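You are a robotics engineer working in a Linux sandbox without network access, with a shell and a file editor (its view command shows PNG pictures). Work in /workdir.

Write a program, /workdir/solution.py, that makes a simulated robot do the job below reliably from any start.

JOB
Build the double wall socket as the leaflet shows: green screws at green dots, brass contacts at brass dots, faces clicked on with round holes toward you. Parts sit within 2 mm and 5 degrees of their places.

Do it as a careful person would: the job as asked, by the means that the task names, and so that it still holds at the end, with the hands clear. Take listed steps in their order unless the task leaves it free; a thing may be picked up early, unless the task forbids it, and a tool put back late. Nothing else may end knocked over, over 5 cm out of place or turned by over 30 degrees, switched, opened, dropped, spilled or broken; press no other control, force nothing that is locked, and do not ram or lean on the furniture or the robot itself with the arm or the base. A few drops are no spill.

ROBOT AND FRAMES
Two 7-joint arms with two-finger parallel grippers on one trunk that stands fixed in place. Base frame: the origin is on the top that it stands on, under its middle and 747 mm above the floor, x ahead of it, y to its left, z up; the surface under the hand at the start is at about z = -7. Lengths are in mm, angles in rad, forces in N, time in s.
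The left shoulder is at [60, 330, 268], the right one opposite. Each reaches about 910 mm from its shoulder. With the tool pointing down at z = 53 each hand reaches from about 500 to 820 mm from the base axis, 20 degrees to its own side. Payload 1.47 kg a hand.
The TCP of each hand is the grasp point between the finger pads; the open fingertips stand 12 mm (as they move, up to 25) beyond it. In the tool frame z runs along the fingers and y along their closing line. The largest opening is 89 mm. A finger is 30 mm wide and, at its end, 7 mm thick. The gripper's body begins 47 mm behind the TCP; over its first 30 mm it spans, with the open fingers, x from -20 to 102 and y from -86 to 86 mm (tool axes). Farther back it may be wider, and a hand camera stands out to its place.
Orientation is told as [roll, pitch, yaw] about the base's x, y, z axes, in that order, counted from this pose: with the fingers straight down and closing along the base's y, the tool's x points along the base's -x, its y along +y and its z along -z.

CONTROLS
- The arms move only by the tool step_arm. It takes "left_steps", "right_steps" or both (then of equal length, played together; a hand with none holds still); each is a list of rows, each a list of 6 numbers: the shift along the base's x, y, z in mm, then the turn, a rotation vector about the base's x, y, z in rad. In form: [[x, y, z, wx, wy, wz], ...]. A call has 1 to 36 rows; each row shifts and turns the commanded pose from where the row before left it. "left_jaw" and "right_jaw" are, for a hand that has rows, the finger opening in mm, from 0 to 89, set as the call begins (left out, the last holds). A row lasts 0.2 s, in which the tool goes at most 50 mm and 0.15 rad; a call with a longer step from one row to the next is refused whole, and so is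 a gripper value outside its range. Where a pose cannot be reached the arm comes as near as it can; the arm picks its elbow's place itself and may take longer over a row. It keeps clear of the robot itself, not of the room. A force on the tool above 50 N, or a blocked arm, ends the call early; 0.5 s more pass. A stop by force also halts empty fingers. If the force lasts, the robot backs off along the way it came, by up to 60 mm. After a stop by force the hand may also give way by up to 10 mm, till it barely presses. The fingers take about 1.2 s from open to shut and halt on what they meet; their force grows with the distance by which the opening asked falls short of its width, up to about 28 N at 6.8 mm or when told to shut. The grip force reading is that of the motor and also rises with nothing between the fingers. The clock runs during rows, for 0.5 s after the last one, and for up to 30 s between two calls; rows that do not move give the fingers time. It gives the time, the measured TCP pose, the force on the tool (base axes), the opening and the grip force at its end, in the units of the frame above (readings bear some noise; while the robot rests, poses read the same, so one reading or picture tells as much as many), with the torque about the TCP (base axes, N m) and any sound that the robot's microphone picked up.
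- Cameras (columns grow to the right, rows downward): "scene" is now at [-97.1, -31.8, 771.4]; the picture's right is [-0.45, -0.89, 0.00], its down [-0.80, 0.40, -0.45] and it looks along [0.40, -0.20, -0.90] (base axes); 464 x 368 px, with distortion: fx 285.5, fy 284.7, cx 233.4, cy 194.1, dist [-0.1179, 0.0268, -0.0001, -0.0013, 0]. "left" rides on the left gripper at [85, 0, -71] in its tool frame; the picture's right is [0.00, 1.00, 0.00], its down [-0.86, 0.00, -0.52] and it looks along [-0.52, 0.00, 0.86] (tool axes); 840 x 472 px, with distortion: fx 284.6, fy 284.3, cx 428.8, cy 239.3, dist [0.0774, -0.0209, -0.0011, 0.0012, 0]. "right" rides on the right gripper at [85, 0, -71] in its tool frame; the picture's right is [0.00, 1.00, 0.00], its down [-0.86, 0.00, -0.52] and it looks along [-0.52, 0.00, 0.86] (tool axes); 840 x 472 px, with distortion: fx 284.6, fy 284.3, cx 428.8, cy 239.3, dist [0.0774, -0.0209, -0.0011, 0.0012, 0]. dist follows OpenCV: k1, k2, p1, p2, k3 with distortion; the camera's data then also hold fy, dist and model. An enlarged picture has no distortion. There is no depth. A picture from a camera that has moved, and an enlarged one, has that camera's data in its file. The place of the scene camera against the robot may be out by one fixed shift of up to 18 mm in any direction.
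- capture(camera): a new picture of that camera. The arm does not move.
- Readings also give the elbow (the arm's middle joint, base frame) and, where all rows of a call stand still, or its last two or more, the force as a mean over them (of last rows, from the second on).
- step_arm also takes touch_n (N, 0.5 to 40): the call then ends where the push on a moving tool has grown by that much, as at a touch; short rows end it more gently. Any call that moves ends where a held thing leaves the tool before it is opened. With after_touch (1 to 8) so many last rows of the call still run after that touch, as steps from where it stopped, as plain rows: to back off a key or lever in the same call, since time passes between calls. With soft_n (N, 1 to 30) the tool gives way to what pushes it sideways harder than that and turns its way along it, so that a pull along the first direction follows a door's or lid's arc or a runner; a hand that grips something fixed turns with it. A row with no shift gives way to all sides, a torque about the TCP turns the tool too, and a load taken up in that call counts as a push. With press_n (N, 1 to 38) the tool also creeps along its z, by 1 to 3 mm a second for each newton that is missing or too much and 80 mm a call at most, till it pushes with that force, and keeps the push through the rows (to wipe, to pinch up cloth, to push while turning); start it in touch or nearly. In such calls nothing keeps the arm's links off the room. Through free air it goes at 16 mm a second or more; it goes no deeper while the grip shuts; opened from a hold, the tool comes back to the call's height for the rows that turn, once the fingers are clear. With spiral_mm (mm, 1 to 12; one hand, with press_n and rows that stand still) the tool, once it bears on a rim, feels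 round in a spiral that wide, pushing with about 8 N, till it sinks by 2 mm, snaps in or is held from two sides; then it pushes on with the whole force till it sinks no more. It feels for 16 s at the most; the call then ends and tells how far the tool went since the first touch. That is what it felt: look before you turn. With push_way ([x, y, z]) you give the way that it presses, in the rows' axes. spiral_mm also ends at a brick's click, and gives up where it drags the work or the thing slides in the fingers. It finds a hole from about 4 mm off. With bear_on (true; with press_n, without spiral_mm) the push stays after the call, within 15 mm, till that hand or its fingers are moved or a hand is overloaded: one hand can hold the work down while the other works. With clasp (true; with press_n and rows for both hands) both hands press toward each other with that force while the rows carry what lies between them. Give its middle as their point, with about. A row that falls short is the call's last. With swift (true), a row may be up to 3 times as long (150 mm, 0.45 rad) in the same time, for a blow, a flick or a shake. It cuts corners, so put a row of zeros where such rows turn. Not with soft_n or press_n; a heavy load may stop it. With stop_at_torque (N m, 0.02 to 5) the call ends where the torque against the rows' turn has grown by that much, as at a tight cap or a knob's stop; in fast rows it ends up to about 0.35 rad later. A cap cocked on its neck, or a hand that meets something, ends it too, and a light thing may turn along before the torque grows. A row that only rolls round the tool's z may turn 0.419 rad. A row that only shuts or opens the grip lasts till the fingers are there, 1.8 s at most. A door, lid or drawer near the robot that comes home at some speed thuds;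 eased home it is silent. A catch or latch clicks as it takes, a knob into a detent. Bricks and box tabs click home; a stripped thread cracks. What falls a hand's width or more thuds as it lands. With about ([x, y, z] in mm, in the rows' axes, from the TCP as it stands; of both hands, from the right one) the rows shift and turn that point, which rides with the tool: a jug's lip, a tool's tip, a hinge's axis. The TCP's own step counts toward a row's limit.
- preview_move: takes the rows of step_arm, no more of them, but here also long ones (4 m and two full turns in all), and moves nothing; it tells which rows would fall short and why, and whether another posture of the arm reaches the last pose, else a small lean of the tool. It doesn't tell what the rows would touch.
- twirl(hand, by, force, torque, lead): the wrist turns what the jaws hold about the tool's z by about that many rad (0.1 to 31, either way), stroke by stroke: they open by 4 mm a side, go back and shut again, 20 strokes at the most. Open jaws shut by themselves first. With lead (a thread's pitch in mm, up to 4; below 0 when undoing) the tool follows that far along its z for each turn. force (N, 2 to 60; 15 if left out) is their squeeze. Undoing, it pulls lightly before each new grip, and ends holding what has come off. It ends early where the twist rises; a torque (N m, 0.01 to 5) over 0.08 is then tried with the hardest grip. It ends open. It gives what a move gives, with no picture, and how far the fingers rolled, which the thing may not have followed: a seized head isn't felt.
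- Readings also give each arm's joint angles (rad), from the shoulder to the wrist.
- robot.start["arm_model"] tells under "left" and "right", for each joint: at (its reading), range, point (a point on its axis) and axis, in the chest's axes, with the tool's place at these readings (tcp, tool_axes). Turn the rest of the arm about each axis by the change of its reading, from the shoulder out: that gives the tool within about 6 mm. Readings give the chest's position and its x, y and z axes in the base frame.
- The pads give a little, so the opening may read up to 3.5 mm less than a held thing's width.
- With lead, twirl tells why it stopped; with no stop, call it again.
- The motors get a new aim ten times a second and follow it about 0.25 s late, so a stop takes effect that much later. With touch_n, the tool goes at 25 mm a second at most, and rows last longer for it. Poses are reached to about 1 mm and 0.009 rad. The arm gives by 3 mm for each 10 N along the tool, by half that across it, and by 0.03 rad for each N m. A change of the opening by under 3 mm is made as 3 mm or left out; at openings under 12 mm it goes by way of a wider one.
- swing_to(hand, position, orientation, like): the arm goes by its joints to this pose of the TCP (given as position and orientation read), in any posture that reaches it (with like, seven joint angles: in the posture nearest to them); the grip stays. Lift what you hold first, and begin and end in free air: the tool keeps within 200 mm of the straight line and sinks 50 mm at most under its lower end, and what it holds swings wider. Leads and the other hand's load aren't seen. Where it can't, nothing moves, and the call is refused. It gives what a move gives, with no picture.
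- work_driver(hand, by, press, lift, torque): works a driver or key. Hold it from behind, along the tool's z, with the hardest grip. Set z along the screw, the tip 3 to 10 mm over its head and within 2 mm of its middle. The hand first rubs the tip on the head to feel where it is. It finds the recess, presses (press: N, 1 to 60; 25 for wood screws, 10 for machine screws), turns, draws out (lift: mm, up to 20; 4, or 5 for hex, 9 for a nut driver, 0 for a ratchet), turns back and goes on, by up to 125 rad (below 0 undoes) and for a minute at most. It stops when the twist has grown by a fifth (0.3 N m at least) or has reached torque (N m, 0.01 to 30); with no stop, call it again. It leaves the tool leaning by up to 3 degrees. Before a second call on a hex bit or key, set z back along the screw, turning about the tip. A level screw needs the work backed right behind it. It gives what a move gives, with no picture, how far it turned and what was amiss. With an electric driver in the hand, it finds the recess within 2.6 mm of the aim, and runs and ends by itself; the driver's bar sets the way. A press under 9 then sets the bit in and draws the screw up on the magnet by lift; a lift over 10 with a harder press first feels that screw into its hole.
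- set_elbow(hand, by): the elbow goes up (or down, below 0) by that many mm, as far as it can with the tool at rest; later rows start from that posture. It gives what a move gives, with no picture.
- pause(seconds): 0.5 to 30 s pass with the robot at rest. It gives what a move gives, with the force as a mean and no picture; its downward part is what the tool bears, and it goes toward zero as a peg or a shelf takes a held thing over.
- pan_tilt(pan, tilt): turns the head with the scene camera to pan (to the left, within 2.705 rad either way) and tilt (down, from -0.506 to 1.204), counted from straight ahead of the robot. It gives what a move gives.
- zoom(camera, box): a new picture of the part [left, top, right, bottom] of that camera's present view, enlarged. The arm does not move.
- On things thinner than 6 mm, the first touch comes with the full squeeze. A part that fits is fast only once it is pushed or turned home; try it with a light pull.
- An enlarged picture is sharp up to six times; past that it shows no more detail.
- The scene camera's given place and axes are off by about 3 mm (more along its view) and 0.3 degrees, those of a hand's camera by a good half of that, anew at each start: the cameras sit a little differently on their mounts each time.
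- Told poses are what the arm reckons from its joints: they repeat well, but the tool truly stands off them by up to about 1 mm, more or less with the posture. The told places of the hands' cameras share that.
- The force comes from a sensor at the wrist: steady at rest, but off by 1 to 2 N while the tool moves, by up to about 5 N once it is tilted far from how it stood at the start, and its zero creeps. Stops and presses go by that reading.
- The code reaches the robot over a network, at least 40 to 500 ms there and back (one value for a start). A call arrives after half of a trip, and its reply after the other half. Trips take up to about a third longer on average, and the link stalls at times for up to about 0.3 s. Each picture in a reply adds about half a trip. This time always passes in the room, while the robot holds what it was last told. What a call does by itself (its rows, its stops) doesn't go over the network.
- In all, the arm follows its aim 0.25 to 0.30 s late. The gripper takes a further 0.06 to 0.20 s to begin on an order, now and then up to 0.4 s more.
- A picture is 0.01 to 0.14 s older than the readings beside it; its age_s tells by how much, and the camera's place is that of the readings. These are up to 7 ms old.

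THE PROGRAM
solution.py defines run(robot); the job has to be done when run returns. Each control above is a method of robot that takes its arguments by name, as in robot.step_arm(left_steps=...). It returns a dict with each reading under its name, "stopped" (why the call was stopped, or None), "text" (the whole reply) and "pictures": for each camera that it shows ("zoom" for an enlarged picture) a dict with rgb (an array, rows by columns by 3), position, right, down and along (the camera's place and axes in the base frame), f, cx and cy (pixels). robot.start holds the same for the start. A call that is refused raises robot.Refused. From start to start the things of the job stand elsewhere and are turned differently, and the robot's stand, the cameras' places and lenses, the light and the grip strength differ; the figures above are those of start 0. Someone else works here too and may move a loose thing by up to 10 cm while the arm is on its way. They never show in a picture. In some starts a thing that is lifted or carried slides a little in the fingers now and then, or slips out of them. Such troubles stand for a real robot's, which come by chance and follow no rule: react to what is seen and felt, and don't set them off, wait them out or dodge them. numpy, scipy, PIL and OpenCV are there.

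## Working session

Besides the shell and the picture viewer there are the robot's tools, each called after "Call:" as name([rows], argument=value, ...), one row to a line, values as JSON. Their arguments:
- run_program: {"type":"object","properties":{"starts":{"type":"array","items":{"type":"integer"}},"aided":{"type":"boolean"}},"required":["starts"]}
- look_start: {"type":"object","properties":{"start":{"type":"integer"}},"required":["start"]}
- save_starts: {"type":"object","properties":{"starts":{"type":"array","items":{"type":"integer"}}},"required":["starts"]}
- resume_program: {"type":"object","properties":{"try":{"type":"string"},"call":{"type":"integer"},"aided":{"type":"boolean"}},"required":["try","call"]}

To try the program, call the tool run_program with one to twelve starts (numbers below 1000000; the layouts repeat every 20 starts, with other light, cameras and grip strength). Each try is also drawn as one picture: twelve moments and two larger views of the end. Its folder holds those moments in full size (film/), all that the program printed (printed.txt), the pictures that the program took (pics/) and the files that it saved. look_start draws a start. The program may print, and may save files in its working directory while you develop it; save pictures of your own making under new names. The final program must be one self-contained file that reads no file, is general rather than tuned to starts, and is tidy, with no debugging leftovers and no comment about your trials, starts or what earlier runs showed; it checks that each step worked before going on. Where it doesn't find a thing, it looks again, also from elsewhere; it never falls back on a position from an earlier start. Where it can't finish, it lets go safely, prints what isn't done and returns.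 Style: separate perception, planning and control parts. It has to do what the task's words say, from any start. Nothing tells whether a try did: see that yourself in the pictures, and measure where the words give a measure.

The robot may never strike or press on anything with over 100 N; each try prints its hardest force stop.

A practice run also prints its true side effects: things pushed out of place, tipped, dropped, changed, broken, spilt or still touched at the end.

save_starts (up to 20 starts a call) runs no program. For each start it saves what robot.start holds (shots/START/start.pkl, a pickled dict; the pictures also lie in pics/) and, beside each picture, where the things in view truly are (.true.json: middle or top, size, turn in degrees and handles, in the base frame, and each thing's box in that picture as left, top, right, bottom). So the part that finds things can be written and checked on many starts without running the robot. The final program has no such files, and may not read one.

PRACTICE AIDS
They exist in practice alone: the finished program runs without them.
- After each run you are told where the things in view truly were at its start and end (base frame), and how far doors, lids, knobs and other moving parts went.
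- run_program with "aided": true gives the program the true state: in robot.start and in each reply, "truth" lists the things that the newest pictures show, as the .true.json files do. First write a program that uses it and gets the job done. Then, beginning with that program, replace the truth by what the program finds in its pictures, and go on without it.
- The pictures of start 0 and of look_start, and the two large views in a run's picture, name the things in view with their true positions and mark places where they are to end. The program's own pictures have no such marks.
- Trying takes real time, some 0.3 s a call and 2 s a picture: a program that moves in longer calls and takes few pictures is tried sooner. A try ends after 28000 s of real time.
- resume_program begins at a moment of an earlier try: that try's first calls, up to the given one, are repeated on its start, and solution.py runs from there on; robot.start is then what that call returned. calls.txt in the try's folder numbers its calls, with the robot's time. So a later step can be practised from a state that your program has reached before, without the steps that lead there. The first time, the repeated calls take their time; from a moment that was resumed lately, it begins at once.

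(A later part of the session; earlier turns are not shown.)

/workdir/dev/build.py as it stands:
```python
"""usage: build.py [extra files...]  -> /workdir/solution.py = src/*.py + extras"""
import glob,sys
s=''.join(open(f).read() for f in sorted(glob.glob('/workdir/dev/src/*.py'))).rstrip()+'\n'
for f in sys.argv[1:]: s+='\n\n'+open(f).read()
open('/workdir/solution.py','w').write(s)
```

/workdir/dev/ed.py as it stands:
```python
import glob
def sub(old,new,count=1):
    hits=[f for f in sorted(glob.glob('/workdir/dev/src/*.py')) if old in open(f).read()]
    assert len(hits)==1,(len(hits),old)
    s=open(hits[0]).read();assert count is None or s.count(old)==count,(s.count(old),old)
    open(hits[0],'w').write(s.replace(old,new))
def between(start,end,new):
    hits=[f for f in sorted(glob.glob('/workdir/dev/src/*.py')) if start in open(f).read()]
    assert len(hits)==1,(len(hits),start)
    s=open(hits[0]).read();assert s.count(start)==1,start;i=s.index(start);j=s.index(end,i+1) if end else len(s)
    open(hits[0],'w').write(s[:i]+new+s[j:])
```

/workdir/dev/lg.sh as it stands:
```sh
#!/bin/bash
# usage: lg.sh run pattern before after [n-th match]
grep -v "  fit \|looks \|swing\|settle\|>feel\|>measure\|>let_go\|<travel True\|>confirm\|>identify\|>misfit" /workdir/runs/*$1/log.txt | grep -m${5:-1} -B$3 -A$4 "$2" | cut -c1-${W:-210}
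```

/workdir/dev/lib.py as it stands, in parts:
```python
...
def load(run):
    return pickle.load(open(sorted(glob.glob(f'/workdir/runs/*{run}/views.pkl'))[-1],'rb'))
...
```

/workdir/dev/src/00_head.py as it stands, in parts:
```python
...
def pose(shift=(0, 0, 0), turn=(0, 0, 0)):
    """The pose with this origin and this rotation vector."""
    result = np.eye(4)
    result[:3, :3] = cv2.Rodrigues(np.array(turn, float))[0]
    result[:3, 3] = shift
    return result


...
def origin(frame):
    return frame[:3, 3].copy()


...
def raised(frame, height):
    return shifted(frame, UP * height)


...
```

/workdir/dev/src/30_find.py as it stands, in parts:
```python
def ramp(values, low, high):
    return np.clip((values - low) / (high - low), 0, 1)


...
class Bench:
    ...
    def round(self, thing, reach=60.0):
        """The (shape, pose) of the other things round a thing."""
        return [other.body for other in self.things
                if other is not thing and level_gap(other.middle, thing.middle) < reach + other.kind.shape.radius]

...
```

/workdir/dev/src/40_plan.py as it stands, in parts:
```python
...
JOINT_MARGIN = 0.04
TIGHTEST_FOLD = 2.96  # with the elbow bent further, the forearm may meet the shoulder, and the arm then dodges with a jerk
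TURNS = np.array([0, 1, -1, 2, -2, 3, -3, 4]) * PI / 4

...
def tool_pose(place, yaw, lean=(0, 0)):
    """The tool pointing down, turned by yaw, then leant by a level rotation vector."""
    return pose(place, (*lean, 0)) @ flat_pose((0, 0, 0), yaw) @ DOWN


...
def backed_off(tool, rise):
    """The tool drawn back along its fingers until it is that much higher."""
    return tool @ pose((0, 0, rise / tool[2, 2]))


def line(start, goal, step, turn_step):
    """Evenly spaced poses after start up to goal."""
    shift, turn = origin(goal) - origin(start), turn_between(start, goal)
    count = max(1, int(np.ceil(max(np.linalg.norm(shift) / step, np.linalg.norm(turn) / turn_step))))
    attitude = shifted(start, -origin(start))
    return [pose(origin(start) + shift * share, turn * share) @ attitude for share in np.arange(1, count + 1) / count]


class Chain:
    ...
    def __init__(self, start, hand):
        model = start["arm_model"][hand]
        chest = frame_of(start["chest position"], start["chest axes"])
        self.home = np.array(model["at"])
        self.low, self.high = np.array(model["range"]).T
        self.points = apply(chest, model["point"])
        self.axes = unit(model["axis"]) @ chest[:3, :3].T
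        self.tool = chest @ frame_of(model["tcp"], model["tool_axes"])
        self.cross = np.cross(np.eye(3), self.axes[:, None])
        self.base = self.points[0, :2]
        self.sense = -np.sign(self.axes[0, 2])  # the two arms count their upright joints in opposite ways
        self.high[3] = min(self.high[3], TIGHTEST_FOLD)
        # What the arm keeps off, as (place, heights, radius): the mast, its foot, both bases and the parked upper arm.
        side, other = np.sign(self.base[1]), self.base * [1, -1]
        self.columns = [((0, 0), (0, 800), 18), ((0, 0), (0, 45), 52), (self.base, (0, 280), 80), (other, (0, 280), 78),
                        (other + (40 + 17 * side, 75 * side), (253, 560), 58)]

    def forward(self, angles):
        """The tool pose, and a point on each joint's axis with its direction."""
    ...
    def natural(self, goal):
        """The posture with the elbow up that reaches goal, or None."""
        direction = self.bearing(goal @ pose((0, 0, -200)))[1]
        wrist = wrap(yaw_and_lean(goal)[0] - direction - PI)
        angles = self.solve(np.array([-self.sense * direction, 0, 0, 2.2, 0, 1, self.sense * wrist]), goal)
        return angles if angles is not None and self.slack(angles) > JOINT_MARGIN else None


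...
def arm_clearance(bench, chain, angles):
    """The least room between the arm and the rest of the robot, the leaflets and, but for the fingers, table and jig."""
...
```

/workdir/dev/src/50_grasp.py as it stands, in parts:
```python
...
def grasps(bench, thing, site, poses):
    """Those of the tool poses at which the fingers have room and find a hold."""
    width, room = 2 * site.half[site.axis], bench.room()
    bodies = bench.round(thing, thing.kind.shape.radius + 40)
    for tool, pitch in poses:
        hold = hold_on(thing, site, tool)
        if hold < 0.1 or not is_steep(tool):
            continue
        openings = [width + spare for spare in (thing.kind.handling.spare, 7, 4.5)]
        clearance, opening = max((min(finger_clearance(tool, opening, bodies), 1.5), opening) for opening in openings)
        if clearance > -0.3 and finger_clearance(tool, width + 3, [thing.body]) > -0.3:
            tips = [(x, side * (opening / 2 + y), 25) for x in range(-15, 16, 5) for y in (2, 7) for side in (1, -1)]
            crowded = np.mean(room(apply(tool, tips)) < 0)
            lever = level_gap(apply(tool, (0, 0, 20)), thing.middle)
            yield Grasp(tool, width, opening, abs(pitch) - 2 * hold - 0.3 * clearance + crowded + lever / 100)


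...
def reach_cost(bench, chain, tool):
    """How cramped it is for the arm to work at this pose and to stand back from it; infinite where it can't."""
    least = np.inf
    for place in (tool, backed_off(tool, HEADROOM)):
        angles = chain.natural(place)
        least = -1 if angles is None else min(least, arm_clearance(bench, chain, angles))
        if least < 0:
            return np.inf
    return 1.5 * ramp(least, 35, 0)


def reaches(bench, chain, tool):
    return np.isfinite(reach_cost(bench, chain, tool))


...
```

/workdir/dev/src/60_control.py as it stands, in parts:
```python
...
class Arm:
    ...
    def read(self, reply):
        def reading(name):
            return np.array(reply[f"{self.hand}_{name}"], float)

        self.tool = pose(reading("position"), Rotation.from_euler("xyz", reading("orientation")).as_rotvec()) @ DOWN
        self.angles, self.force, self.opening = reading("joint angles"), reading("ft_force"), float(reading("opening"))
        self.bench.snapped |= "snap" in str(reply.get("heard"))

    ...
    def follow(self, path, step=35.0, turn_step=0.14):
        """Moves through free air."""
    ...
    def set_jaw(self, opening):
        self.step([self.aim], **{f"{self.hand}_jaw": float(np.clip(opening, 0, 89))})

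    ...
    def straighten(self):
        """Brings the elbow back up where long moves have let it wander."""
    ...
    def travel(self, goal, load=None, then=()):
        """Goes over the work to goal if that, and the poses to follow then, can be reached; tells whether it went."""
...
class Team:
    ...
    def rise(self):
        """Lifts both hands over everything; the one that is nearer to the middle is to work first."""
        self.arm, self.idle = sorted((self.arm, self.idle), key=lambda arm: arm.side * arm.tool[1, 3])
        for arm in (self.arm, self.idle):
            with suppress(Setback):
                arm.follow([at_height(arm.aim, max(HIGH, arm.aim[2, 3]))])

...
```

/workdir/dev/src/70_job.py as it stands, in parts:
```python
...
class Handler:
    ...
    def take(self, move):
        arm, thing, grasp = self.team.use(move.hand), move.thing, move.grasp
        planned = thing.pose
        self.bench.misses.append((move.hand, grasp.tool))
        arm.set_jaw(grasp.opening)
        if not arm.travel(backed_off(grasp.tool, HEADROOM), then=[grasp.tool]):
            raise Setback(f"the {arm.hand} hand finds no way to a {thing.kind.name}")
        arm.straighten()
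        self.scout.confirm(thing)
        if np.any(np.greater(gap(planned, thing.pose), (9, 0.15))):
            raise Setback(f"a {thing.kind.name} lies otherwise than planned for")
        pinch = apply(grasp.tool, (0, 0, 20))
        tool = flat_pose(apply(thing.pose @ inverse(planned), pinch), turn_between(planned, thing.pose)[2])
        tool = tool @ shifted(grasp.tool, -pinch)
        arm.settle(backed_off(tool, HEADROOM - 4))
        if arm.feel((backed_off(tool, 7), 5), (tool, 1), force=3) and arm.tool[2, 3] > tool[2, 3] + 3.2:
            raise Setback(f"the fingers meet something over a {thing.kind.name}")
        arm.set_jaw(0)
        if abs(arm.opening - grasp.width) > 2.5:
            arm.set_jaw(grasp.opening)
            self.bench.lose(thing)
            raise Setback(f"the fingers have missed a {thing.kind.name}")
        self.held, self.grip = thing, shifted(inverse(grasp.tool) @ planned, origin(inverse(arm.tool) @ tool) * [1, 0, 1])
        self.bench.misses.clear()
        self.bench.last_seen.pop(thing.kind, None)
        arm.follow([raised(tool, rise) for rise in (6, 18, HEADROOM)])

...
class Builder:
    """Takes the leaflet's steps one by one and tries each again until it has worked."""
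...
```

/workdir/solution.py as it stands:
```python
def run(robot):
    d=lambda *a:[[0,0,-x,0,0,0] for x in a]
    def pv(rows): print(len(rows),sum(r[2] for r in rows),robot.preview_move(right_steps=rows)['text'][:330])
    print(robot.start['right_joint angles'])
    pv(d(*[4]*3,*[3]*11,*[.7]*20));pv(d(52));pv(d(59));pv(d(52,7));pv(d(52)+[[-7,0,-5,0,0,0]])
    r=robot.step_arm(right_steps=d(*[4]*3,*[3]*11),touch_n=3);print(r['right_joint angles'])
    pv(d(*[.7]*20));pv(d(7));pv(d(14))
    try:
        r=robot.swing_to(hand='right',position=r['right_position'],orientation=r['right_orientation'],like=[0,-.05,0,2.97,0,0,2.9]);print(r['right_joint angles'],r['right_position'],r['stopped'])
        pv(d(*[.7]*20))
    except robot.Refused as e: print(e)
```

Call:
resume_program(try="020_start63", call=97)

```text
start 63: the program ran to its end; ended at 122 s after 11 calls; force stops 0; side effects: ws plate is still touched; picture: runs/025_start63/film.png
truly, at the start (base frame, mm): socket bracket middle [275.0, 214.0, 1.0], turned 23.0 degrees; socket back middle [208.0, 402.0, -2.0], turned -105.0 degrees; brass contact middle [299.0, -109.0, 5.0], turned 12.0 degrees; tinned contact middle [311.0, -168.0, 5.0], turned 12.0 degrees; socket bracket middle [239.0, 324.0, 1.0], turned -168.0 degrees; socket back middle [161.0, 117.0, -2.0], turned -73.0 degrees; brass contact middle [305.0, -139.0, 5.0], turned 12.0 degrees; tinned contact middle [317.0, -198.0, 5.0], turned 12.0 degrees; wall plate middle [229.0, -414.0, 13.0], turned 49.0 degrees; socket face middle [367.0, 458.0, 0.0], turned 92.0 degrees; leaflet middle [522.0, 183.0, 123.0], turned -97.0 degrees; zinc bracket middle [534.0, -362.0, 1.0], turned 26.0 degrees; zinc bracket middle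 [294.0, -407.0, 1.0], turned 121.0 degrees; zinc bracket middle [557.0, -450.0, 1.0], turned -160.0 degrees
truly, at the end (base frame, mm): socket bracket middle [275.0, 214.0, 1.0], turned 23.0 degrees; socket back middle [208.0, 402.0, -2.0], turned -105.0 degrees; brass contact middle [299.0, -109.0, 5.0], turned 12.0 degrees; tinned contact middle [311.0, -168.0, 5.0], turned 12.0 degrees; socket bracket middle [239.0, 324.0, 1.0], turned -168.0 degrees; socket back middle [161.0, 117.0, -2.0], turned -73.0 degrees; brass contact middle [305.0, -139.0, 5.0], turned 12.0 degrees; tinned contact middle [317.0, -198.0, 5.0], turned 12.0 degrees; wall plate middle [378.0, -330.0, 0.0], turned -78.0 degrees; socket face middle [141.0, -402.0, 0.0], turned -156.0 degrees; socket face middle [367.0, 458.0, 0.0], turned 92.0 degrees; zinc bracket middle [294.0, -407.0, 1.0], turned 121.0 degrees; zinc bracket middle [534.0, -362.0, 1.0], turned 26.0 degrees; zinc bracket middle [235.0, -462.0, 1.0], turned -45.0 degrees; zinc bracket middle [557.0, -450.0, 1.0], turned -160.0 degrees; bare zinc bracket middle [563.0, -530.0, 1.0], turned 15.0 degrees
[0.061, -0.298, -0.045, 3.005, 0.246, 0.159, 2.716]
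34 -59.0 every row is in reach
1 -52 every row is in reach
1 -59 every row is in reach
2 -59 every row is in reach
2 -57 every row is in reach
[1.166, -0.086, -1.056, 2.974, 0.59, -0.086, 2.442]
20 -14.0 every row is in reach
1 -7 every row is in reach
1 -14 every row is in reach
[0.616, -0.014, -0.384, 2.88, 1.222, -0.012, 1.944] [377.6, -330.4, 23.4] None
20 -14.0 every row is in reach
```

```bash
cd /workdir/dev; cat > x_probe.py <<'E'
import pickle,time
TIGHTEST_FOLD=3.16
def run(robot):
    b=Builder(robot);b.team.rise();rng=np.random.default_rng(int(abs(robot.start['pictures']['scene']['position'][0]*1000+robot.start['pictures']['scene']['position'][2]*77)));out=[]
    arm=b.team.use('left');arm.set_jaw(30);t0=time.time()
    while time.time()-t0<700:
        a=rng.uniform(-.15,1.1);r=rng.uniform(200,420);yaw=rng.uniform(-PI,PI);pitch=np.radians(rng.choice([0,0,0,15,-15,25,-25,35,45,64]))
        T=tool_pose((60+r*np.cos(a),330+r*np.sin(a),48),yaw)@pose(turn=(0,pitch,0))
        q=arm.chain.natural(T)
        if not reaches(b.bench,arm.chain,T) or (q[3]<2.8 and abs(q[5])>.3 and rng.random()<.9): continue
        try:
            a2=rng.uniform(-.8,1.3);arm.travel(tool_pose((60+380*np.cos(a2),330+380*np.sin(a2),130),yaw+rng.normal()*.7))
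            if not arm.travel(raised(T,48),then=[T]): continue
            arm.straighten();L=[(0,arm.angles,0,0)]
            for i in range(6):
                rows,reached=arm.rows(line(arm.aim,raised(arm.aim,-8),1.4,1))
                rep=robot.step_arm(**rows);arm.read(rep);arm.aim=reached;L.append((rep['time_s'],arm.angles,*gap(arm.tool,arm.aim)))
                if rep['stopped']: arm.aim=arm.tool;print(rep['stopped'][:90]);break
            out.append(dict(T=T,q=q,L=L,pitch=pitch));arm.follow([raised(T,70)])
        except Setback as e: print(e)
    pickle.dump(out,open('probe.pkl','wb'));print(len(out))
E
python3 build.py x_probe.py
```

```text
(no output)
```

Call:
run_program(starts=[0,20,40,2,42,62], aided=true)

```text
start 0: the program ran to its end; ended at 1303 s after 570 calls; force stops 0; side effects: none; picture: runs/026_start0/film.png
truly, at the start (base frame, mm): socket bracket middle [331.0, -28.0, 3.0], turned -36.0 degrees; socket back middle [435.0, 137.0, 1.0], turned -6.0 degrees; brass contact middle [217.0, -330.0, 8.0], turned -10.0 degrees; tinned contact middle [206.0, -389.0, 8.0], turned -10.0 degrees; socket bracket middle [264.0, 107.0, 3.0], turned -176.0 degrees; socket back middle [112.0, -144.0, 1.0], turned 61.0 degrees; brass contact middle [211.0, -359.0, 8.0], turned -10.0 degrees; tinned contact middle [200.0, -418.0, 8.0], turned -10.0 degrees; wall plate middle [201.0, -551.0, 16.0], turned 47.0 degrees; socket face middle [158.0, -493.0, 2.0], turned 157.0 degrees; socket face middle [447.0, 12.0, 2.0], turned 109.0 degrees; zinc bracket middle [143.0, -639.0, 3.0], turned -79.0 degrees; leaflet middle [588.0, -275.0, 126.0], turned -101.0 degrees; zinc bracket middle [222.0, -627.0, 3.0], turned 87.0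 degrees; bare zinc bracket middle [305.0, -819.0, 3.0], turned -7.0 degrees; zinc bracket middle [329.0, -742.0, 3.0], turned 178.0 degrees
truly, at the end (base frame, mm): socket bracket middle [331.0, -28.0, 3.0], turned -36.0 degrees; socket back middle [435.0, 137.0, 1.0], turned -6.0 degrees; brass contact middle [217.0, -330.0, 8.0], turned -10.0 degrees; tinned contact middle [206.0, -389.0, 8.0], turned -10.0 degrees; socket bracket middle [264.0, 107.0, 3.0], turned -176.0 degrees; socket back middle [112.0, -144.0, 1.0], turned 61.0 degrees; brass contact middle [211.0, -359.0, 8.0], turned -10.0 degrees; tinned contact middle [200.0, -418.0, 8.0], turned -10.0 degrees; wall plate middle [201.0, -551.0, 16.0], turned 47.0 degrees; socket face middle [158.0, -493.0, 2.0], turned 157.0 degrees; socket face middle [447.0, 12.0, 2.0], turned 109.0 degrees; zinc bracket middle [143.0, -639.0, 3.0], turned -79.0 degrees; zinc bracket middle [222.0, -627.0, 3.0], turned 87.0 degrees; zinc bracket middle [329.0, -742.0, 3.0], turned 178.0 degrees; bare zinc bracket middle [305.0, -819.0, 3.0], turned -7.0 degrees; zinc bracket middle [340.0, -602.0, 3.0], turned 19.0 degrees
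49

start 20: the program ran to its end; ended at 1293 s after 583 calls; force stops 0; side effects: none; picture: runs/026_start20/film.png
truly, at the start (base frame, mm): socket bracket middle [331.0, -28.0, 3.0], turned -36.0 degrees; socket back middle [435.0, 137.0, 1.0], turned -6.0 degrees; brass contact middle [217.0, -330.0, 8.0], turned -10.0 degrees; tinned contact middle [206.0, -389.0, 8.0], turned -10.0 degrees; socket bracket middle [264.0, 107.0, 3.0], turned -176.0 degrees; socket back middle [112.0, -144.0, 1.0], turned 61.0 degrees; brass contact middle [211.0, -359.0, 8.0], turned -10.0 degrees; tinned contact middle [200.0, -418.0, 8.0], turned -10.0 degrees; wall plate middle [201.0, -551.0, 16.0], turned 47.0 degrees; socket face middle [158.0, -493.0, 2.0], turned 157.0 degrees; socket face middle [447.0, 12.0, 2.0], turned 109.0 degrees; zinc bracket middle [143.0, -639.0, 3.0], turned -79.0 degrees; leaflet middle [588.0, -275.0, 126.0], turned -101.0 degrees; zinc bracket middle [222.0, -627.0, 3.0], turned 87.0 degrees; bare zinc bracket middle [305.0, -819.0, 3.0], turned -7.0 degrees; zinc bracket middle [329.0, -742.0, 3.0], turned 178.0 degrees
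truly, at the end (base frame, mm): socket bracket middle [331.0, -28.0, 3.0], turned -36.0 degrees; socket back middle [435.0, 137.0, 1.0], turned -6.0 degrees; brass contact middle [217.0, -330.0, 8.0], turned -10.0 degrees; tinned contact middle [206.0, -389.0, 8.0], turned -10.0 degrees; socket bracket middle [264.0, 107.0, 3.0], turned -176.0 degrees; socket back middle [112.0, -144.0, 1.0], turned 61.0 degrees; brass contact middle [211.0, -359.0, 8.0], turned -10.0 degrees; tinned contact middle [200.0, -418.0, 8.0], turned -10.0 degrees; wall plate middle [201.0, -551.0, 16.0], turned 47.0 degrees; socket face middle [158.0, -493.0, 2.0], turned 157.0 degrees; socket face middle [447.0, 12.0, 2.0], turned 109.0 degrees; zinc bracket middle [143.0, -639.0, 3.0], turned -79.0 degrees; zinc bracket middle [222.0, -627.0, 3.0], turned 87.0 degrees; zinc bracket middle [329.0, -742.0, 3.0], turned 178.0 degrees; bare zinc bracket middle [305.0, -819.0, 3.0], turned -7.0 degrees; zinc bracket middle [340.0, -602.0, 3.0], turned 19.0 degrees
48

start 40: the program ran to its end; ended at 1268 s after 644 calls; force stops 0; side effects: none; picture: runs/026_start40/film.png
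truly, at the start (base frame, mm): socket bracket middle [331.0, -28.0, 8.0], turned -36.0 degrees; socket back middle [435.0, 137.0, 5.0], turned -6.0 degrees; brass contact middle [217.0, -330.0, 12.0], turned -10.0 degrees; tinned contact middle [206.0, -389.0, 12.0], turned -10.0 degrees; socket bracket middle [264.0, 107.0, 8.0], turned -176.0 degrees; socket back middle [112.0, -144.0, 5.0], turned 61.0 degrees; brass contact middle [211.0, -359.0, 12.0], turned -10.0 degrees; tinned contact middle [200.0, -418.0, 12.0], turned -10.0 degrees; wall plate middle [201.0, -551.0, 20.0], turned 47.0 degrees; socket face middle [158.0, -493.0, 7.0], turned 157.0 degrees; socket face middle [447.0, 12.0, 7.0], turned 109.0 degrees; zinc bracket middle [143.0, -639.0, 8.0], turned -79.0 degrees; zinc bracket middle [222.0, -627.0, 8.0], turned 87.0 degrees; leaflet middle [588.0, -275.0, 130.0], turned -101.0 degrees; bare zinc bracket middle [305.0, -819.0, 8.0], turned -7.0 degrees; zinc bracket middle [329.0, -742.0, 8.0], turned 178.0 degrees
truly, at the end (base frame, mm): socket bracket middle [331.0, -28.0, 8.0], turned -36.0 degrees; socket back middle [435.0, 137.0, 5.0], turned -6.0 degrees; brass contact middle [217.0, -330.0, 12.0], turned -10.0 degrees; tinned contact middle [206.0, -389.0, 12.0], turned -10.0 degrees; socket bracket middle [264.0, 107.0, 8.0], turned -176.0 degrees; socket back middle [112.0, -144.0, 5.0], turned 61.0 degrees; brass contact middle [211.0, -359.0, 12.0], turned -10.0 degrees; tinned contact middle [200.0, -418.0, 12.0], turned -10.0 degrees; wall plate middle [201.0, -551.0, 20.0], turned 47.0 degrees; socket face middle [158.0, -493.0, 7.0], turned 157.0 degrees; socket face middle [447.0, 12.0, 7.0], turned 109.0 degrees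; zinc bracket middle [143.0, -639.0, 8.0], turned -79.0 degrees; zinc bracket middle [222.0, -627.0, 8.0], turned 87.0 degrees; zinc bracket middle [329.0, -742.0, 8.0], turned 178.0 degrees; bare zinc bracket middle [305.0, -819.0, 8.0], turned -7.0 degrees; zinc bracket middle [340.0, -602.0, 8.0], turned 19.0 degrees
54

start 2: the program ran to its end; ended at 1252 s after 612 calls; force stops 0; side effects: none; picture: runs/026_start2/film.png
truly, at the start (base frame, mm): socket bracket middle [194.0, 91.0, 1.0], turned -29.0 degrees; socket back middle [429.0, -163.0, -1.0], turned 173.0 degrees; socket bracket middle [385.0, 123.0, 1.0], turned 159.0 degrees; socket back middle [430.0, -30.0, -1.0], turned 74.0 degrees; wall plate middle [144.0, -171.0, -6.0], turned 74.0 degrees; socket face middle [186.0, -365.0, 0.0], turned -32.0 degrees; socket face middle [172.0, 5.0, 0.0], turned 51.0 degrees; leaflet middle [588.0, -214.0, 123.0], turned -102.0 degrees; zinc bracket middle [361.0, -509.0, 1.0], turned 3.0 degrees; zinc bracket middle [241.0, -501.0, 1.0], turned 71.0 degrees; zinc bracket middle [349.0, -599.0, 1.0], turned 177.0 degrees; bare zinc bracket middle [323.0, -675.0, 1.0], turned -8.0 degrees
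truly, at the end (base frame, mm): socket bracket middle [194.0, 91.0, 1.0], turned -29.0 degrees; socket back middle [429.0, -163.0, -1.0], turned 173.0 degrees; brass contact middle [242.0, -185.0, 6.0], turned -11.0 degrees; tinned contact middle [231.0, -244.0, 6.0], turned -11.0 degrees; socket bracket middle [385.0, 123.0, 1.0], turned 159.0 degrees; socket back middle [430.0, -30.0, -1.0], turned 74.0 degrees; brass contact middle [236.0, -214.0, 6.0], turned -11.0 degrees; tinned contact middle [225.0, -273.0, 6.0], turned -11.0 degrees; wall plate middle [144.0, -171.0, -6.0], turned 74.0 degrees; socket face middle [186.0, -365.0, 0.0], turned -32.0 degrees; socket face middle [172.0, 5.0, 0.0], turned 51.0 degrees; zinc bracket middle [303.0, -753.0, 1.0], turned -17.0 degrees; bare zinc bracket middle [323.0, -675.0, 1.0], turned -8.0 degrees; zinc bracket middle [161.0, -490.0, 1.0], turned -95.0 degrees; zinc bracket middle [241.0, -501.0, 1.0], turned 71.0 degrees; zinc bracket middle [349.0, -599.0, 1.0], turned 177.0 degrees
50

start 42: the program ran to its end; ended at 1313 s after 604 calls; force stops 0; side effects: none; picture: runs/026_start42/film.png
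truly, at the start (base frame, mm): socket bracket middle [194.0, 91.0, 6.0], turned -29.0 degrees; socket back middle [429.0, -163.0, 4.0], turned 173.0 degrees; brass contact middle [242.0, -185.0, 11.0], turned -11.0 degrees; tinned contact middle [231.0, -244.0, 11.0], turned -11.0 degrees; socket bracket middle [385.0, 123.0, 6.0], turned 159.0 degrees; socket back middle [430.0, -30.0, 4.0], turned 74.0 degrees; brass contact middle [236.0, -214.0, 11.0], turned -11.0 degrees; tinned contact middle [225.0, -273.0, 11.0], turned -11.0 degrees; wall plate middle [144.0, -171.0, -2.0], turned 74.0 degrees; socket face middle [186.0, -365.0, 5.0], turned -32.0 degrees; socket face middle [172.0, 5.0, 5.0], turned 51.0 degrees; leaflet middle [588.0, -214.0, 128.0], turned -102.0 degrees; zinc bracket middle [361.0, -509.0, 6.0], turned 3.0 degrees; zinc bracket middle [349.0, -599.0, 6.0], turned 177.0 degrees; zinc bracket middle [241.0, -501.0, 6.0], turned 71.0 degrees; bare zinc bracket middle [323.0, -675.0, 6.0], turned -8.0 degrees
truly, at the end (base frame, mm): socket bracket middle [194.0, 91.0, 6.0], turned -29.0 degrees; socket back middle [429.0, -163.0, 4.0], turned 173.0 degrees; brass contact middle [242.0, -185.0, 11.0], turned -11.0 degrees; tinned contact middle [231.0, -244.0, 11.0], turned -11.0 degrees; socket bracket middle [385.0, 123.0, 6.0], turned 159.0 degrees; socket back middle [430.0, -30.0, 4.0], turned 74.0 degrees; brass contact middle [236.0, -214.0, 11.0], turned -11.0 degrees; tinned contact middle [225.0, -273.0, 11.0], turned -11.0 degrees; wall plate middle [144.0, -171.0, -2.0], turned 74.0 degrees; socket face middle [186.0, -365.0, 5.0], turned -32.0 degrees; socket face middle [172.0, 5.0, 5.0], turned 51.0 degrees; zinc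 bracket middle [303.0, -753.0, 6.0], turned -17.0 degrees; bare zinc bracket middle [323.0, -675.0, 6.0], turned -8.0 degrees; zinc bracket middle [161.0, -490.0, 6.0], turned -95.0 degrees; zinc bracket middle [241.0, -501.0, 6.0], turned 71.0 degrees; zinc bracket middle [349.0, -599.0, 6.0], turned 177.0 degrees
50

start 62: the program ran to its end; ended at 1271 s after 676 calls; force stops 0; side effects: none; picture: runs/026_start62/film.png
truly, at the start (base frame, mm): socket bracket middle [194.0, 91.0, 9.0], turned -29.0 degrees; socket back middle [429.0, -163.0, 7.0], turned 173.0 degrees; socket bracket middle [385.0, 123.0, 9.0], turned 159.0 degrees; socket back middle [430.0, -30.0, 7.0], turned 74.0 degrees; wall plate middle [144.0, -171.0, 1.0], turned 74.0 degrees; socket face middle [186.0, -365.0, 8.0], turned -32.0 degrees; socket face middle [172.0, 5.0, 8.0], turned 51.0 degrees; leaflet middle [588.0, -214.0, 131.0], turned -102.0 degrees; zinc bracket middle [361.0, -509.0, 9.0], turned 3.0 degrees; zinc bracket middle [241.0, -501.0, 9.0], turned 71.0 degrees; zinc bracket middle [349.0, -599.0, 9.0], turned 177.0 degrees
truly, at the end (base frame, mm): socket bracket middle [194.0, 91.0, 9.0], turned -29.0 degrees; socket back middle [429.0, -163.0, 7.0], turned 173.0 degrees; brass contact middle [242.0, -185.0, 14.0], turned -11.0 degrees; tinned contact middle [231.0, -244.0, 14.0], turned -11.0 degrees; socket bracket middle [385.0, 123.0, 9.0], turned 159.0 degrees; socket back middle [430.0, -30.0, 7.0], turned 74.0 degrees; brass contact middle [236.0, -214.0, 14.0], turned -11.0 degrees; tinned contact middle [225.0, -273.0, 14.0], turned -11.0 degrees; wall plate middle [144.0, -171.0, 1.0], turned 74.0 degrees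; socket face middle [186.0, -365.0, 8.0], turned -32.0 degrees; socket face middle [172.0, 5.0, 8.0], turned 51.0 degrees; zinc bracket middle [303.0, -753.0, 9.0], turned -17.0 degrees; bare zinc bracket middle [323.0, -675.0, 9.0], turned -8.0 degrees; zinc bracket middle [161.0, -490.0, 9.0], turned -95.0 degrees; zinc bracket middle [241.0, -501.0, 9.0], turned 71.0 degrees; zinc bracket middle [349.0, -599.0, 9.0], turned 177.0 degrees
56
```

```bash
cd /workdir/dev; export OMP_NUM_THREADS=1 OPENBLAS_NUM_THREADS=1; cat > pr6.py <<'E'
from lib import *
P=[p for f in glob.glob('/workdir/runs/026_*/probe.pkl') for p in pickle.load(open(f,'rb'))];c=CH['left'];S=[]
for p in P:
    Q=np.array([l[1] for l in p['L']]);dev=[]
    for a,b in zip(Q,Q[1:]):
        A,B,M=[c.forward(q)[0] for q in(a,b,(a+b)/2)];dev.append((np.abs(a-b).max(),np.linalg.norm(origin(M)-(origin(A)+origin(B))/2)))
    dev=np.array(dev);k=dev[:,0].argmax();S.append((*dev[k],k,np.degrees(p['pitch']),*Q[k],*p['q'][[1,3,5]],max(l[2] for l in p['L']),*(Q[k+1]-Q[k])[[0,3,4]]))
S=np.array(S);print(len(S));print(S[np.argsort(-S[:,0])][:22].round(2))
for lo,hi in((0,2.8),(2.8,2.86),(2.86,2.92),(2.92,2.98),(2.98,3.04),(3.04,3.2)):
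    for nm,m in(('|j6|<.2',abs(S[:,13])<.2),('|j6|>.2',abs(S[:,13])>=.2)):
        s=S[m&(S[:,12]>=lo)&(S[:,12]<hi)];print(lo,nm,len(s),(s[:,0]>.15).sum(),(s[:,1]>.5).sum(),(s[:,1]>2).sum())
E
python3 pr6.py
```

```text
307
[[  0.36   1.13   3.   -25.    -1.55  -0.16   0.7    2.86  -0.91  -0.03  -2.03  -0.11   2.68  -0.04   0.62  -0.36  -0.03  -0.15]
 [  0.27   2.01   5.    25.    -1.92  -0.27   1.02   2.98  -0.65  -0.14   1.01  -0.28   2.97  -0.19   0.72  -0.27  -0.03  -0.2 ]
 [  0.26   1.16   4.    25.    -1.13  -0.25   0.84   2.92  -0.91  -0.04   1.27  -0.11   2.78   0.03   1.15  -0.26  -0.03  -0.16]
 [  0.24   0.35   2.   -25.    -1.49  -0.11   0.46   2.8   -0.93   0.02  -2.07   0.07   2.65   0.06   0.94  -0.1   -0.04  -0.24]
 [  0.21   0.46   4.    25.     0.    -0.14  -0.68   2.82   1.2    0.05  -1.51  -0.03   2.74   0.11   0.99   0.06  -0.04   0.21]
 [  0.2    1.19   0.   -25.     1.28   0.    -1.56   2.44   0.3    1.06   0.46   0.13   2.46   0.93   0.99   0.05   0.02  -0.2 ]
 [  0.19   0.12   5.   -25.    -0.32  -0.24  -0.52   2.93   1.18   0.11   1.46  -0.19   2.89   0.09   0.99   0.08  -0.04   0.19]
 [  0.18   0.27   2.    25.    -0.97  -0.04   0.26   2.73  -0.99   0.04   1.08   0.11   2.6    0.     1.32  -0.02  -0.03  -0.18]
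 [  0.16   0.45   5.    15.     0.93   0.2   -1.91   2.8    0.03   0.22   0.75  -0.04   2.76   0.25   0.73  -0.16   0.    -0.08]
 [  0.15   0.14   3.    25.     0.36  -0.28  -0.29   2.93   0.99   0.19  -1.54  -0.15   2.86   0.14   1.25   0.02  -0.03   0.15]
 [  0.14   0.07   3.    25.    -0.92  -0.1    0.42   2.77  -1.12   0.14   1.49   0.02   2.7    0.16   0.73  -0.03  -0.02  -0.14]
 [  0.13   0.07   4.    25.    -0.58  -0.14   0.2    2.84  -1.27   0.13   1.63  -0.07   2.79   0.12   0.88  -0.02  -0.03  -0.13]
 [  0.13   0.09   0.    35.    -0.12  -0.34  -0.53   2.88   1.38   0.15  -1.91  -0.07   2.78   0.31   1.03   0.04  -0.02   0.13]
 [  0.13   0.05   3.    25.     0.34  -0.18  -0.38   2.84   1.03   0.2   -1.58  -0.05   2.77   0.21   0.76   0.04  -0.02   0.13]
 [  0.12   0.05   0.    35.    -1.18  -0.36   0.48   2.91  -1.35   0.17   1.91  -0.09   2.8    0.31   0.78  -0.04  -0.02  -0.12]
 [  0.12   0.04   5.    25.    -1.05  -0.11   0.36   2.81  -1.25   0.19   1.77  -0.07   2.79   0.2    0.65  -0.01  -0.02  -0.12]
 [  0.12   0.32   0.    35.     0.43  -0.43  -1.21   2.88   0.85  -0.29  -1.23   0.07   2.64   0.24   1.1    0.11   0.    -0.05]
 [  0.11   0.02   5.   -25.    -0.19  -0.18  -0.31   2.88   1.18   0.23   1.32  -0.14   2.86   0.22   0.79   0.03  -0.02   0.11]
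 [  0.11   0.04   4.   -25.    -0.14  -0.08  -0.28   2.76   1.2    0.2    1.46  -0.01   2.72   0.21   1.03   0.01  -0.02   0.11]
 [  0.1    0.16   0.    35.    -1.38  -0.19   0.66   2.73  -1.67   0.1    2.03   0.04   2.66   0.28   0.71   0.01  -0.02  -0.1 ]
 [  0.09   0.09   5.   -25.    -0.03  -0.22  -0.22   2.91   1.08   0.32   1.24  -0.18   2.9    0.31   0.98   0.03  -0.02   0.09]
 [  0.09   0.09   5.   -25.    -0.7   -0.19  -0.24   2.89   1.08   0.31   1.27  -0.15   2.87   0.3    0.61   0.03  -0.02   0.09]]
0 |j6|<.2 17 5 2 0
0 |j6|>.2 68 2 1 0
2.8 |j6|<.2 4 0 0 0
2.8 |j6|>.2 53 0 0 0
2.86 |j6|<.2 3 2 0 0
2.86 |j6|>.2 51 0 0 0
2.92 |j6|<.2 3 1 1 1
2.92 |j6|>.2 47 0 0 0
2.98 |j6|<.2 2 0 0 0
2.98 |j6|>.2 40 0 0 0
3.04 |j6|<.2 0 0 0 0
3.04 |j6|>.2 19 0 0 0
```

```bash
cd /workdir/dev; export OMP_NUM_THREADS=1 OPENBLAS_NUM_THREADS=1; python3 - <<'E'
from ed import *
sub('''        self.high[3] = min(self.high[3], TIGHTEST_FOLD)
''','')
sub('''TIGHTEST_FOLD = 2.96  # with the elbow bent further, the forearm may meet the shoulder, and the arm then dodges with a jerk
''','''TIGHT_ELBOW, STRAIGHT_WRIST = 3.08, 0.22  # beyond these joint angles, a small move of the tool may jerk the arm round
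''')
between('''    least = np.inf
    for place in (tool, backed''','def reaches','''    least = np.inf
    for place in (tool, backed_off(tool, HEADROOM)):
        angles = chain.natural(place)
        least = -1 if angles is None else min(least, arm_clearance(bench, chain, angles),
                                              200 * (TIGHT_ELBOW - angles[3]), 150 * (angles[5] - STRAIGHT_WRIST))
        if least < 0:
            return np.inf
    return 1.5 * ramp(least, 30, 0)


''')
E
time python3 plan_all.py
```

```text
0 n13: brass contact[211, -361] r w4 p-25 c0.3; brass contact[216, -332] l w4 p-15 c0.0; tinned contact[199, -420] r w48 p35 c-0.3; tinned contact[205, -391] r w48 p45 c-0.1; face[158, -494] r w34 p25 c-0.7; seats l1111 r1133
1 n13: face[70, -226] l w63 p45 c1.0; tinned contact[201, -212] r w48 p25 c-0.6; seats l1111 r1111
2 n13: wall plate[144, -173] l w19 p0 c-1.4; face[186, -367] r w34 p-25 c-0.0; tinned contact[225, -275] l w48 p15 c-0.7; seats l1111 r1111
3 n13: wall plate[229, -413] r w21 p-25 c-0.3; back[206, 403] l w34 p35 c-1.0; face[140, -402] l w34 p45 c1.6; seats l1111 r1111
4 n12: face[193, 432] l w63 p35 c-0.5; seats l1191 r1111
5 n13: face[210, -299] l w34 p25 c-1.2; seats l1111 r1111
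6 n13: face[149, 231] r w63 p-15 c-1.0; seats l1111 r1111
7 n13: seats l1111 r1111
8 n13: face[51, -206] l w34 p55 c0.4; seats l1111 r1111
9 n12: face[264, -384] l w34 p-15 c-1.3; bracket[140, 208] r w33 p-15 c0.1; seats l1111 r1111
10 n13: bracket[245, 459] l w8 p15 c-0.5; seats l1111 r1111
11 n13: bracket[144, 202] r w8 p35 c0.3; face[204, 396] r w34 p35 c-0.9; seats l1111 r1111
12 n13: back[215, 483] l w34 p-15 c-1.2; seats l1111 r1111
13 n13: face[1, -168] r w34 p35 c-0.5; tinned contact[177, -290] l w4 p-25 c0.6; tinned contact[184, -261] r w48 p35 c0.1; brass contact[190, -232] r w48 p35 c-0.4; brass contact[197, -203] r w48 p25 c-0.6; seats l1111 r1111
14 n13: tinned contact[231, -315] l w4 p-15 c-0.3; face[102, -244] l w63 p45 c1.7; seats l1111 r1111
15 n12: face[229, 470] l w34 p15 c-1.5; seats l1111 r1111
18 n13: back[142, 246] r w34 p-15 c-0.7; seats l1111 r1111
19 n13: seats l1111 r1111
real	0m48.728s
user	1m35.809s
sys	0m0.151s
```

```bash
cd /workdir/dev; python3 - <<'E'
from ed import *
sub("    bodies = bench.round(thing, thing.kind.shape.radius + 40)\n","    bodies = [thing.body, *bench.round(thing, thing.kind.shape.radius + 40)]\n")
sub("    for place in (tool, backed_off(tool, HEADROOM)):\n","    for place in [tool, raised(tool, HEADROOM), backed_off(tool, HEADROOM)][:2 if tool[2, 2] < -0.99 else 3]:\n")
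sub("then=[grasp.tool]):","then=[grasp.tool, raised(grasp.tool, HEADROOM)]):")
E
W=200 ./lg.sh 020_start67 "!take the fingers meet" 6 12 | cut -c1-190; echo; W=200 ./lg.sh 020_start71 "!lay_down a spot" 14 8| cut -c1-190; echo;  W=200 ./lg.sh 020_start78 "!take the fingers have missed" 26 16| cut -c1-190
```

```text
  99  138.3 v39   >search_near [ 276.  -415.5   14.3]
  99  138.3 v39   >take right bracket@[219.35, 189.62, -4.35, -0.0, -0.03, 173.05] tool[220.89, 202.12, 23.83, 0.0, 0.03, -6.95] w4.6 o20.6 c-0.60 ->[319.33, -5.08, 7.39, 0.06, 0.48, -8.25]
 100  139.8 v39    >travel [220.92, 202.12, 75.83, 180.0, -0.03, 173.05]
 104  148.8 v40     <identify 0.7271673083305359 bracket@[220.35, 189.91, -4.05, -0.01, 0.02, 172.94]
 104  148.8 v40    <confirm None bracket@[220.35, 189.91, -4.05, -0.01, 0.02, 172.94] table -4.6
 106  153.3 v40    <feel True tool [222.1, 203.4, 42.7, 0.0, 0.0, -7.1] off [-0.01  0.8  -0.01] F [ 0.3 -0.1  1.2] o 20.7
 106  153.3 v40    !take the fingers meet something over a bracket
 106  153.3 v40   >free_hand
 108  156.9 v40   >take left bracket@[229.38, 111.28, -4.24, 0.01, 0.02, 24.82] tool[234.68, 99.85, 23.94, -0.01, -0.02, -155.18] w4.6 o20.6 c0.80 ->[319.33, -5.08, 7.39, 0.06, 0.48, -8.25]
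 108  156.9 v40    >travel [120.2, -709.88, 370.0, -180.0, 0.0, -90.0]
 112  170.3 v40    >travel [234.71, 99.85, 75.94, -179.99, 0.02, 24.82]
 116  177.5 v41     <identify 0.7521933317184448 bracket@[229.28, 111.68, -4.46, -0.01, 0.01, 24.75]
 116  177.5 v41    <confirm None bracket@[229.28, 111.68, -4.46, -0.01, 0.01, 24.75] table -4.6
 118  183.7 v41    <feel False tool [235.0, 100.4, 24.1, -0.11, -0.29, -155.33] off [0.45 0.15 0.4 ] F [-0.1 -0.1 -0.2] o 20.7
 120  186.7 v41   >insert bracket(0, 26.0, 0)
 120  186.7 v41    >travel [318.12, -17.66, 76.09, -179.94, 0.48, -8.25] (188, 3) .
 123  190.2 v42    <measure_grip [-0.48, -12.8, 28.44, 179.99, 0.01, -0.04] 
 123  190.2 v42    <measure_work None jig [315.91, -30.26, 7.12, 0.01, 0.01, -8.25] 
 125  200.4 v42    <feel False tool [318.5, -17.5, 35.9, -0.17, -0.11, 171.89] off [ 0.23 -0.22 -0.3 ] F [ 0.   0.4 -0.8] o 4.8

 316  549.1 v76  >install face(0, -26.0, 14.65)
 316  549.1 v76   >stage . [277.24, 37.68, 22.13, 0.08, 0.02, 3.32]
 316  549.1 v76    >take right face@[203.96, 396.18, -3.83, -0.03, -0.05, 131.22] tool[205.04, 394.94, 24.21, 0.03, 15.0, -48.77] w34 o44 c-1.58 ->[260.0, 210.0, -4.48, 0.0, 0.0, 3.27]
 316  549.1 v76     >travel [119.73, 709.81, 370.0, 180.0, 0.0, 90.0]
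 320  562.7 v76     >travel [214.2, 384.44, 76.21, 179.97, -15.0, 131.23]
 324  576.2 v77      <identify 0.779950361354148 face@[205.05, 395.39, -3.78, -0.0, -0.01, 131.22]
 324  576.2 v77     <confirm None face@[205.05, 395.39, -3.78, -0.0, -0.01, 131.22] table -4.5
 326  582.5 v77     <feel False tool [205.8, 394.2, 24.2, -0.17, 15.3, -48.93] off [-0.29  0.   -0.05] F [-0.1 -0.5  0.2] o 44.0
 328  585.8 v77    >lay_down .
 328  585.8 v77     >travel [258.46, 209.91, 76.51, 180.0, -14.95, 3.27] (20, 3) .
 329  585.8 v77      PREVIEW right hand would fall short: row 5, 6, 7, 8, 9, 10, 11, 12 (row 5: the arm would meet the other arm; short by 5.0 mm and 0.07 rad; another posture of the arm rea
 330  585.8 v77      PREVIEW right hand would fall short: row 3, 4, 5, 6, 7, 8, 9, 10, 11, 12 (row 3: the arm would meet the other arm; short by 38.0 mm and 0.192 rad; another posture of the
 333  593.4 v78     <measure_grip [-6.62, 0.1, 27.76, 179.95, -15.45, 0.17] 
 334  595.1 v78     <feel False tool [258.3, 210.0, 68.7, 0.0, 15.58, -176.59] off [-0.69  0.   51.65] F [ 0.1 -0.3 -0.2] o 34.0
 336  597.8 v78     !lay_down a spot that seemed free is taken
 336  597.8 v78    !stage a spot that seemed free is taken
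 336  597.8 v78   >free_hand
 338  601.3 v78    >lay_down .
 338  601.3 v78     >travel [299.25, 379.31, 76.04, -180.0, -15.45, 48.44] (20, 3) .
 339  601.3 v78      PREVIEW right hand would fall short: row 2, 3, 4, 5, 6, 7, 8 (row 2: the arm would meet the other arm; short by 31.0 mm and 0.14 rad; another posture of the arm reaches 
 340  601.3 v78      PREVIEW right hand would fall short: row 2, 3, 4, 5, 6, 7, 8 (row 2: the arm would meet the other arm; short by 86.0 mm and 0.157 rad; another posture of the arm reaches
 343  607.0 v79     <measure_grip [-6.41, 0.26, 27.94, 179.97, -15.44, 0.12] 
 344  613.4 v79     <feel True tool [299.0, 379.3, 24.9, -0.23, 15.41, -131.61] off [-0.04  0.09  0.  ] F [ 0.1 -0.2  0.9] o 34.0

 179  320.9 v45   >free_hand
 181  324.4 v45   >recover back [298.1  17.8  50.8]
 182  326.5 v45    >travel [298.09, 17.8, 159.94, 180.0, 0.0, 175.59]
 184  328.6 v45    >look_round
 186  328.6 v47     <identify 0.5677106380462646 back@[307.21, 83.89, -9.61, 0.01, -0.04, -24.59]
 186  328.6 v47   >take right back@[307.21, 83.89, -9.61, 0.01, -0.04, -24.59] tool[307.19, 83.89, 18.07, 0.01, -0.04, -24.59] w34 o44 c-1.53 ->[306.9, -92.84, 3.36, 0.16, 0.08, -4.56]
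 187  331.2 v47    >travel [307.15, 83.9, 70.07, 179.99, 0.04, 155.41]
 190  333.5 v48     <identify 0.6389817992547655 back@[307.3, 83.94, -9.07, 0.01, -0.03, -24.58]
 190  333.5 v48    <confirm None back@[307.3, 83.94, -9.07, 0.01, -0.03, -24.58] table -10.1
 192  339.7 v48    <feel False tool [307.0, 84.5, 18.6, -0.11, 0.0, -24.41] off [-0.3   0.6  -0.05] F [ 0.6 -0.2  0.7] o 44.0
 194  342.8 v48   >insert back(0, -26.0, 1.5)
 194  342.8 v48    >travel [306.58, -92.89, 69.89, 179.84, -0.08, 175.44] (140, 3) .
 197  346.3 v49    <measure_grip [-0.14, 0.39, 27.88, 179.99, 0.01, 179.96] 
 197  346.3 v49    <measure_work None jig [309.14, -67.7, 2.35, -0.03, 0.06, -4.33] brac[-0.05, 0.48] brac[0.85, 0.47] back[-0.11, 0.77]
 199  356.0 v49    <feel False tool [307.2, -93.7, 32.6, 0.11, 0.11, -4.47] off [-0.3   0.05  0.07] F [ 0.3  0.  -0.2] o 34.0
 201  359.1 v49   >secure back@[307.32, -93.27, 4.72, 0.11, 0.11, -4.43] back(0, -26.0, 1.5)
 202  359.1 v50     <measure_work None jig [309.24, -67.89, 2.7, -0.09, 0.0, -4.25] brac[-0.08, 0.41] brac[0.52, 0.5] back[-0.19, 0.68]
 202  359.1 v50    <misfit None back rel [-0.06, -0.02, 0.01, -0.0, -0.04, -0.16]
 202  359.1 v50   <secure True 
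 202  359.1 v50  >install brass contact(0, 31.4, 5.4)
 202  359.1 v50   >take right brass contact@[268.0, -220.31, -3.85, 0.0, 0.0, -4.28] tool[268.0, -220.31, 32.31, 0.0, 0.0, -4.28] w4 o16 c-0.53 ->[311.44, -35.88, 8.05, -0.09, 0.0, -4.35]
 203  360.9 v50    >travel [268.0, -220.31, 84.31, 180.0, -0.0, 175.72]
 206  363.2 v51     <identify 0.6193880013818321 tray@[264.67, -264.91, -3.49, 0.03, -0.04, -4.25]
 207  363.2 v52     <identify 0.7922109421647225 brass contact@[268.31, -219.94, -3.49, 0.0, -0.0, -4.29]
 207  363.2 v52    <confirm None brass contact@[268.31, -219.94, -3.49, 0.0, -0.0, -4.29] table -9.3
 209  369.3 v52    <feel False tool [268.7, -219.7, 43.4, -0.17, 0.11, -4.41] off [ 0.4   0.22 10.69] F [ 0.1 -0.2 -0.4] o 16.0
 211  372.1 v52    !take the fingers have missed a brass contact
 211  372.1 v52   >free_hand
 214  376.9 v52   >recover brass contact [ 268.3 -219.9    5.2]
 215  378.8 v52    >travel [268.31, -219.94, 160.7, -180.0, 0.0, 175.7]
 217  380.9 v52    >look_round
 219  380.9 v54     <identify 0.6704971180821229 brass contact@[267.99, -220.19, -3.49, 0.01, 0.0, -4.46]
 219  380.9 v54   >take left brass contact@[265.65, -250.15, -3.5, -0.04, -0.02, -4.33] tool[265.64, -250.13, 32.66, 0.04, 0.02, 175.67] w4 o16 c-0.13 ->[311.44, -35.88, 8.05, -0.09, 0.0, -4
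 219  380.9 v54    >travel [120.1, -710.0, 370.0, -180.0, 0.0, -90.0]
 223  392.9 v54    >travel [265.62, -250.09, 84.66, 179.96, -0.02, -4.33]
 227  404.6 v55     <identify 0.5842617154121399 tray@[264.09, -264.01, -4.25, 0.05, -0.01, -4.46]
 228  404.6 v56     <identify 0.7937469957857287 brass contact@[264.72, -249.11, -4.25, -0.01, -0.01, -4.46]
 228  404.6 v56    <confirm None brass contact@[264.72, -249.11, -4.25, -0.01, -0.01, -4.46] table -9.3
 230  411.3 v56    <feel False tool [264.7, -248.9, 32.1, 0.52, 0.17, 175.38] off [-0.05  0.18  0.23] F [0.  0.2 0.3] o 16.0
 232  414.3 v56   >insert brass contact(0, 31.4, 5.4)
 232  414.3 v56    >travel [311.31, -35.81, 78.96, 179.91, 0.0, -4.35] (56, 3) .
 236  419.8 v57    <measure_grip [-0.6, -0.53, 36.23, 179.97, -0.0, 0.03] 
 236  419.8 v57    <measure_work None jig [308.56, -66.72, 2.22, 0.14, -0.13, -4.58] brac[-0.48, 0.21] brac[0.16, 0.29] back[-0.58, 0.49] back[-0.48, -0.18]
```

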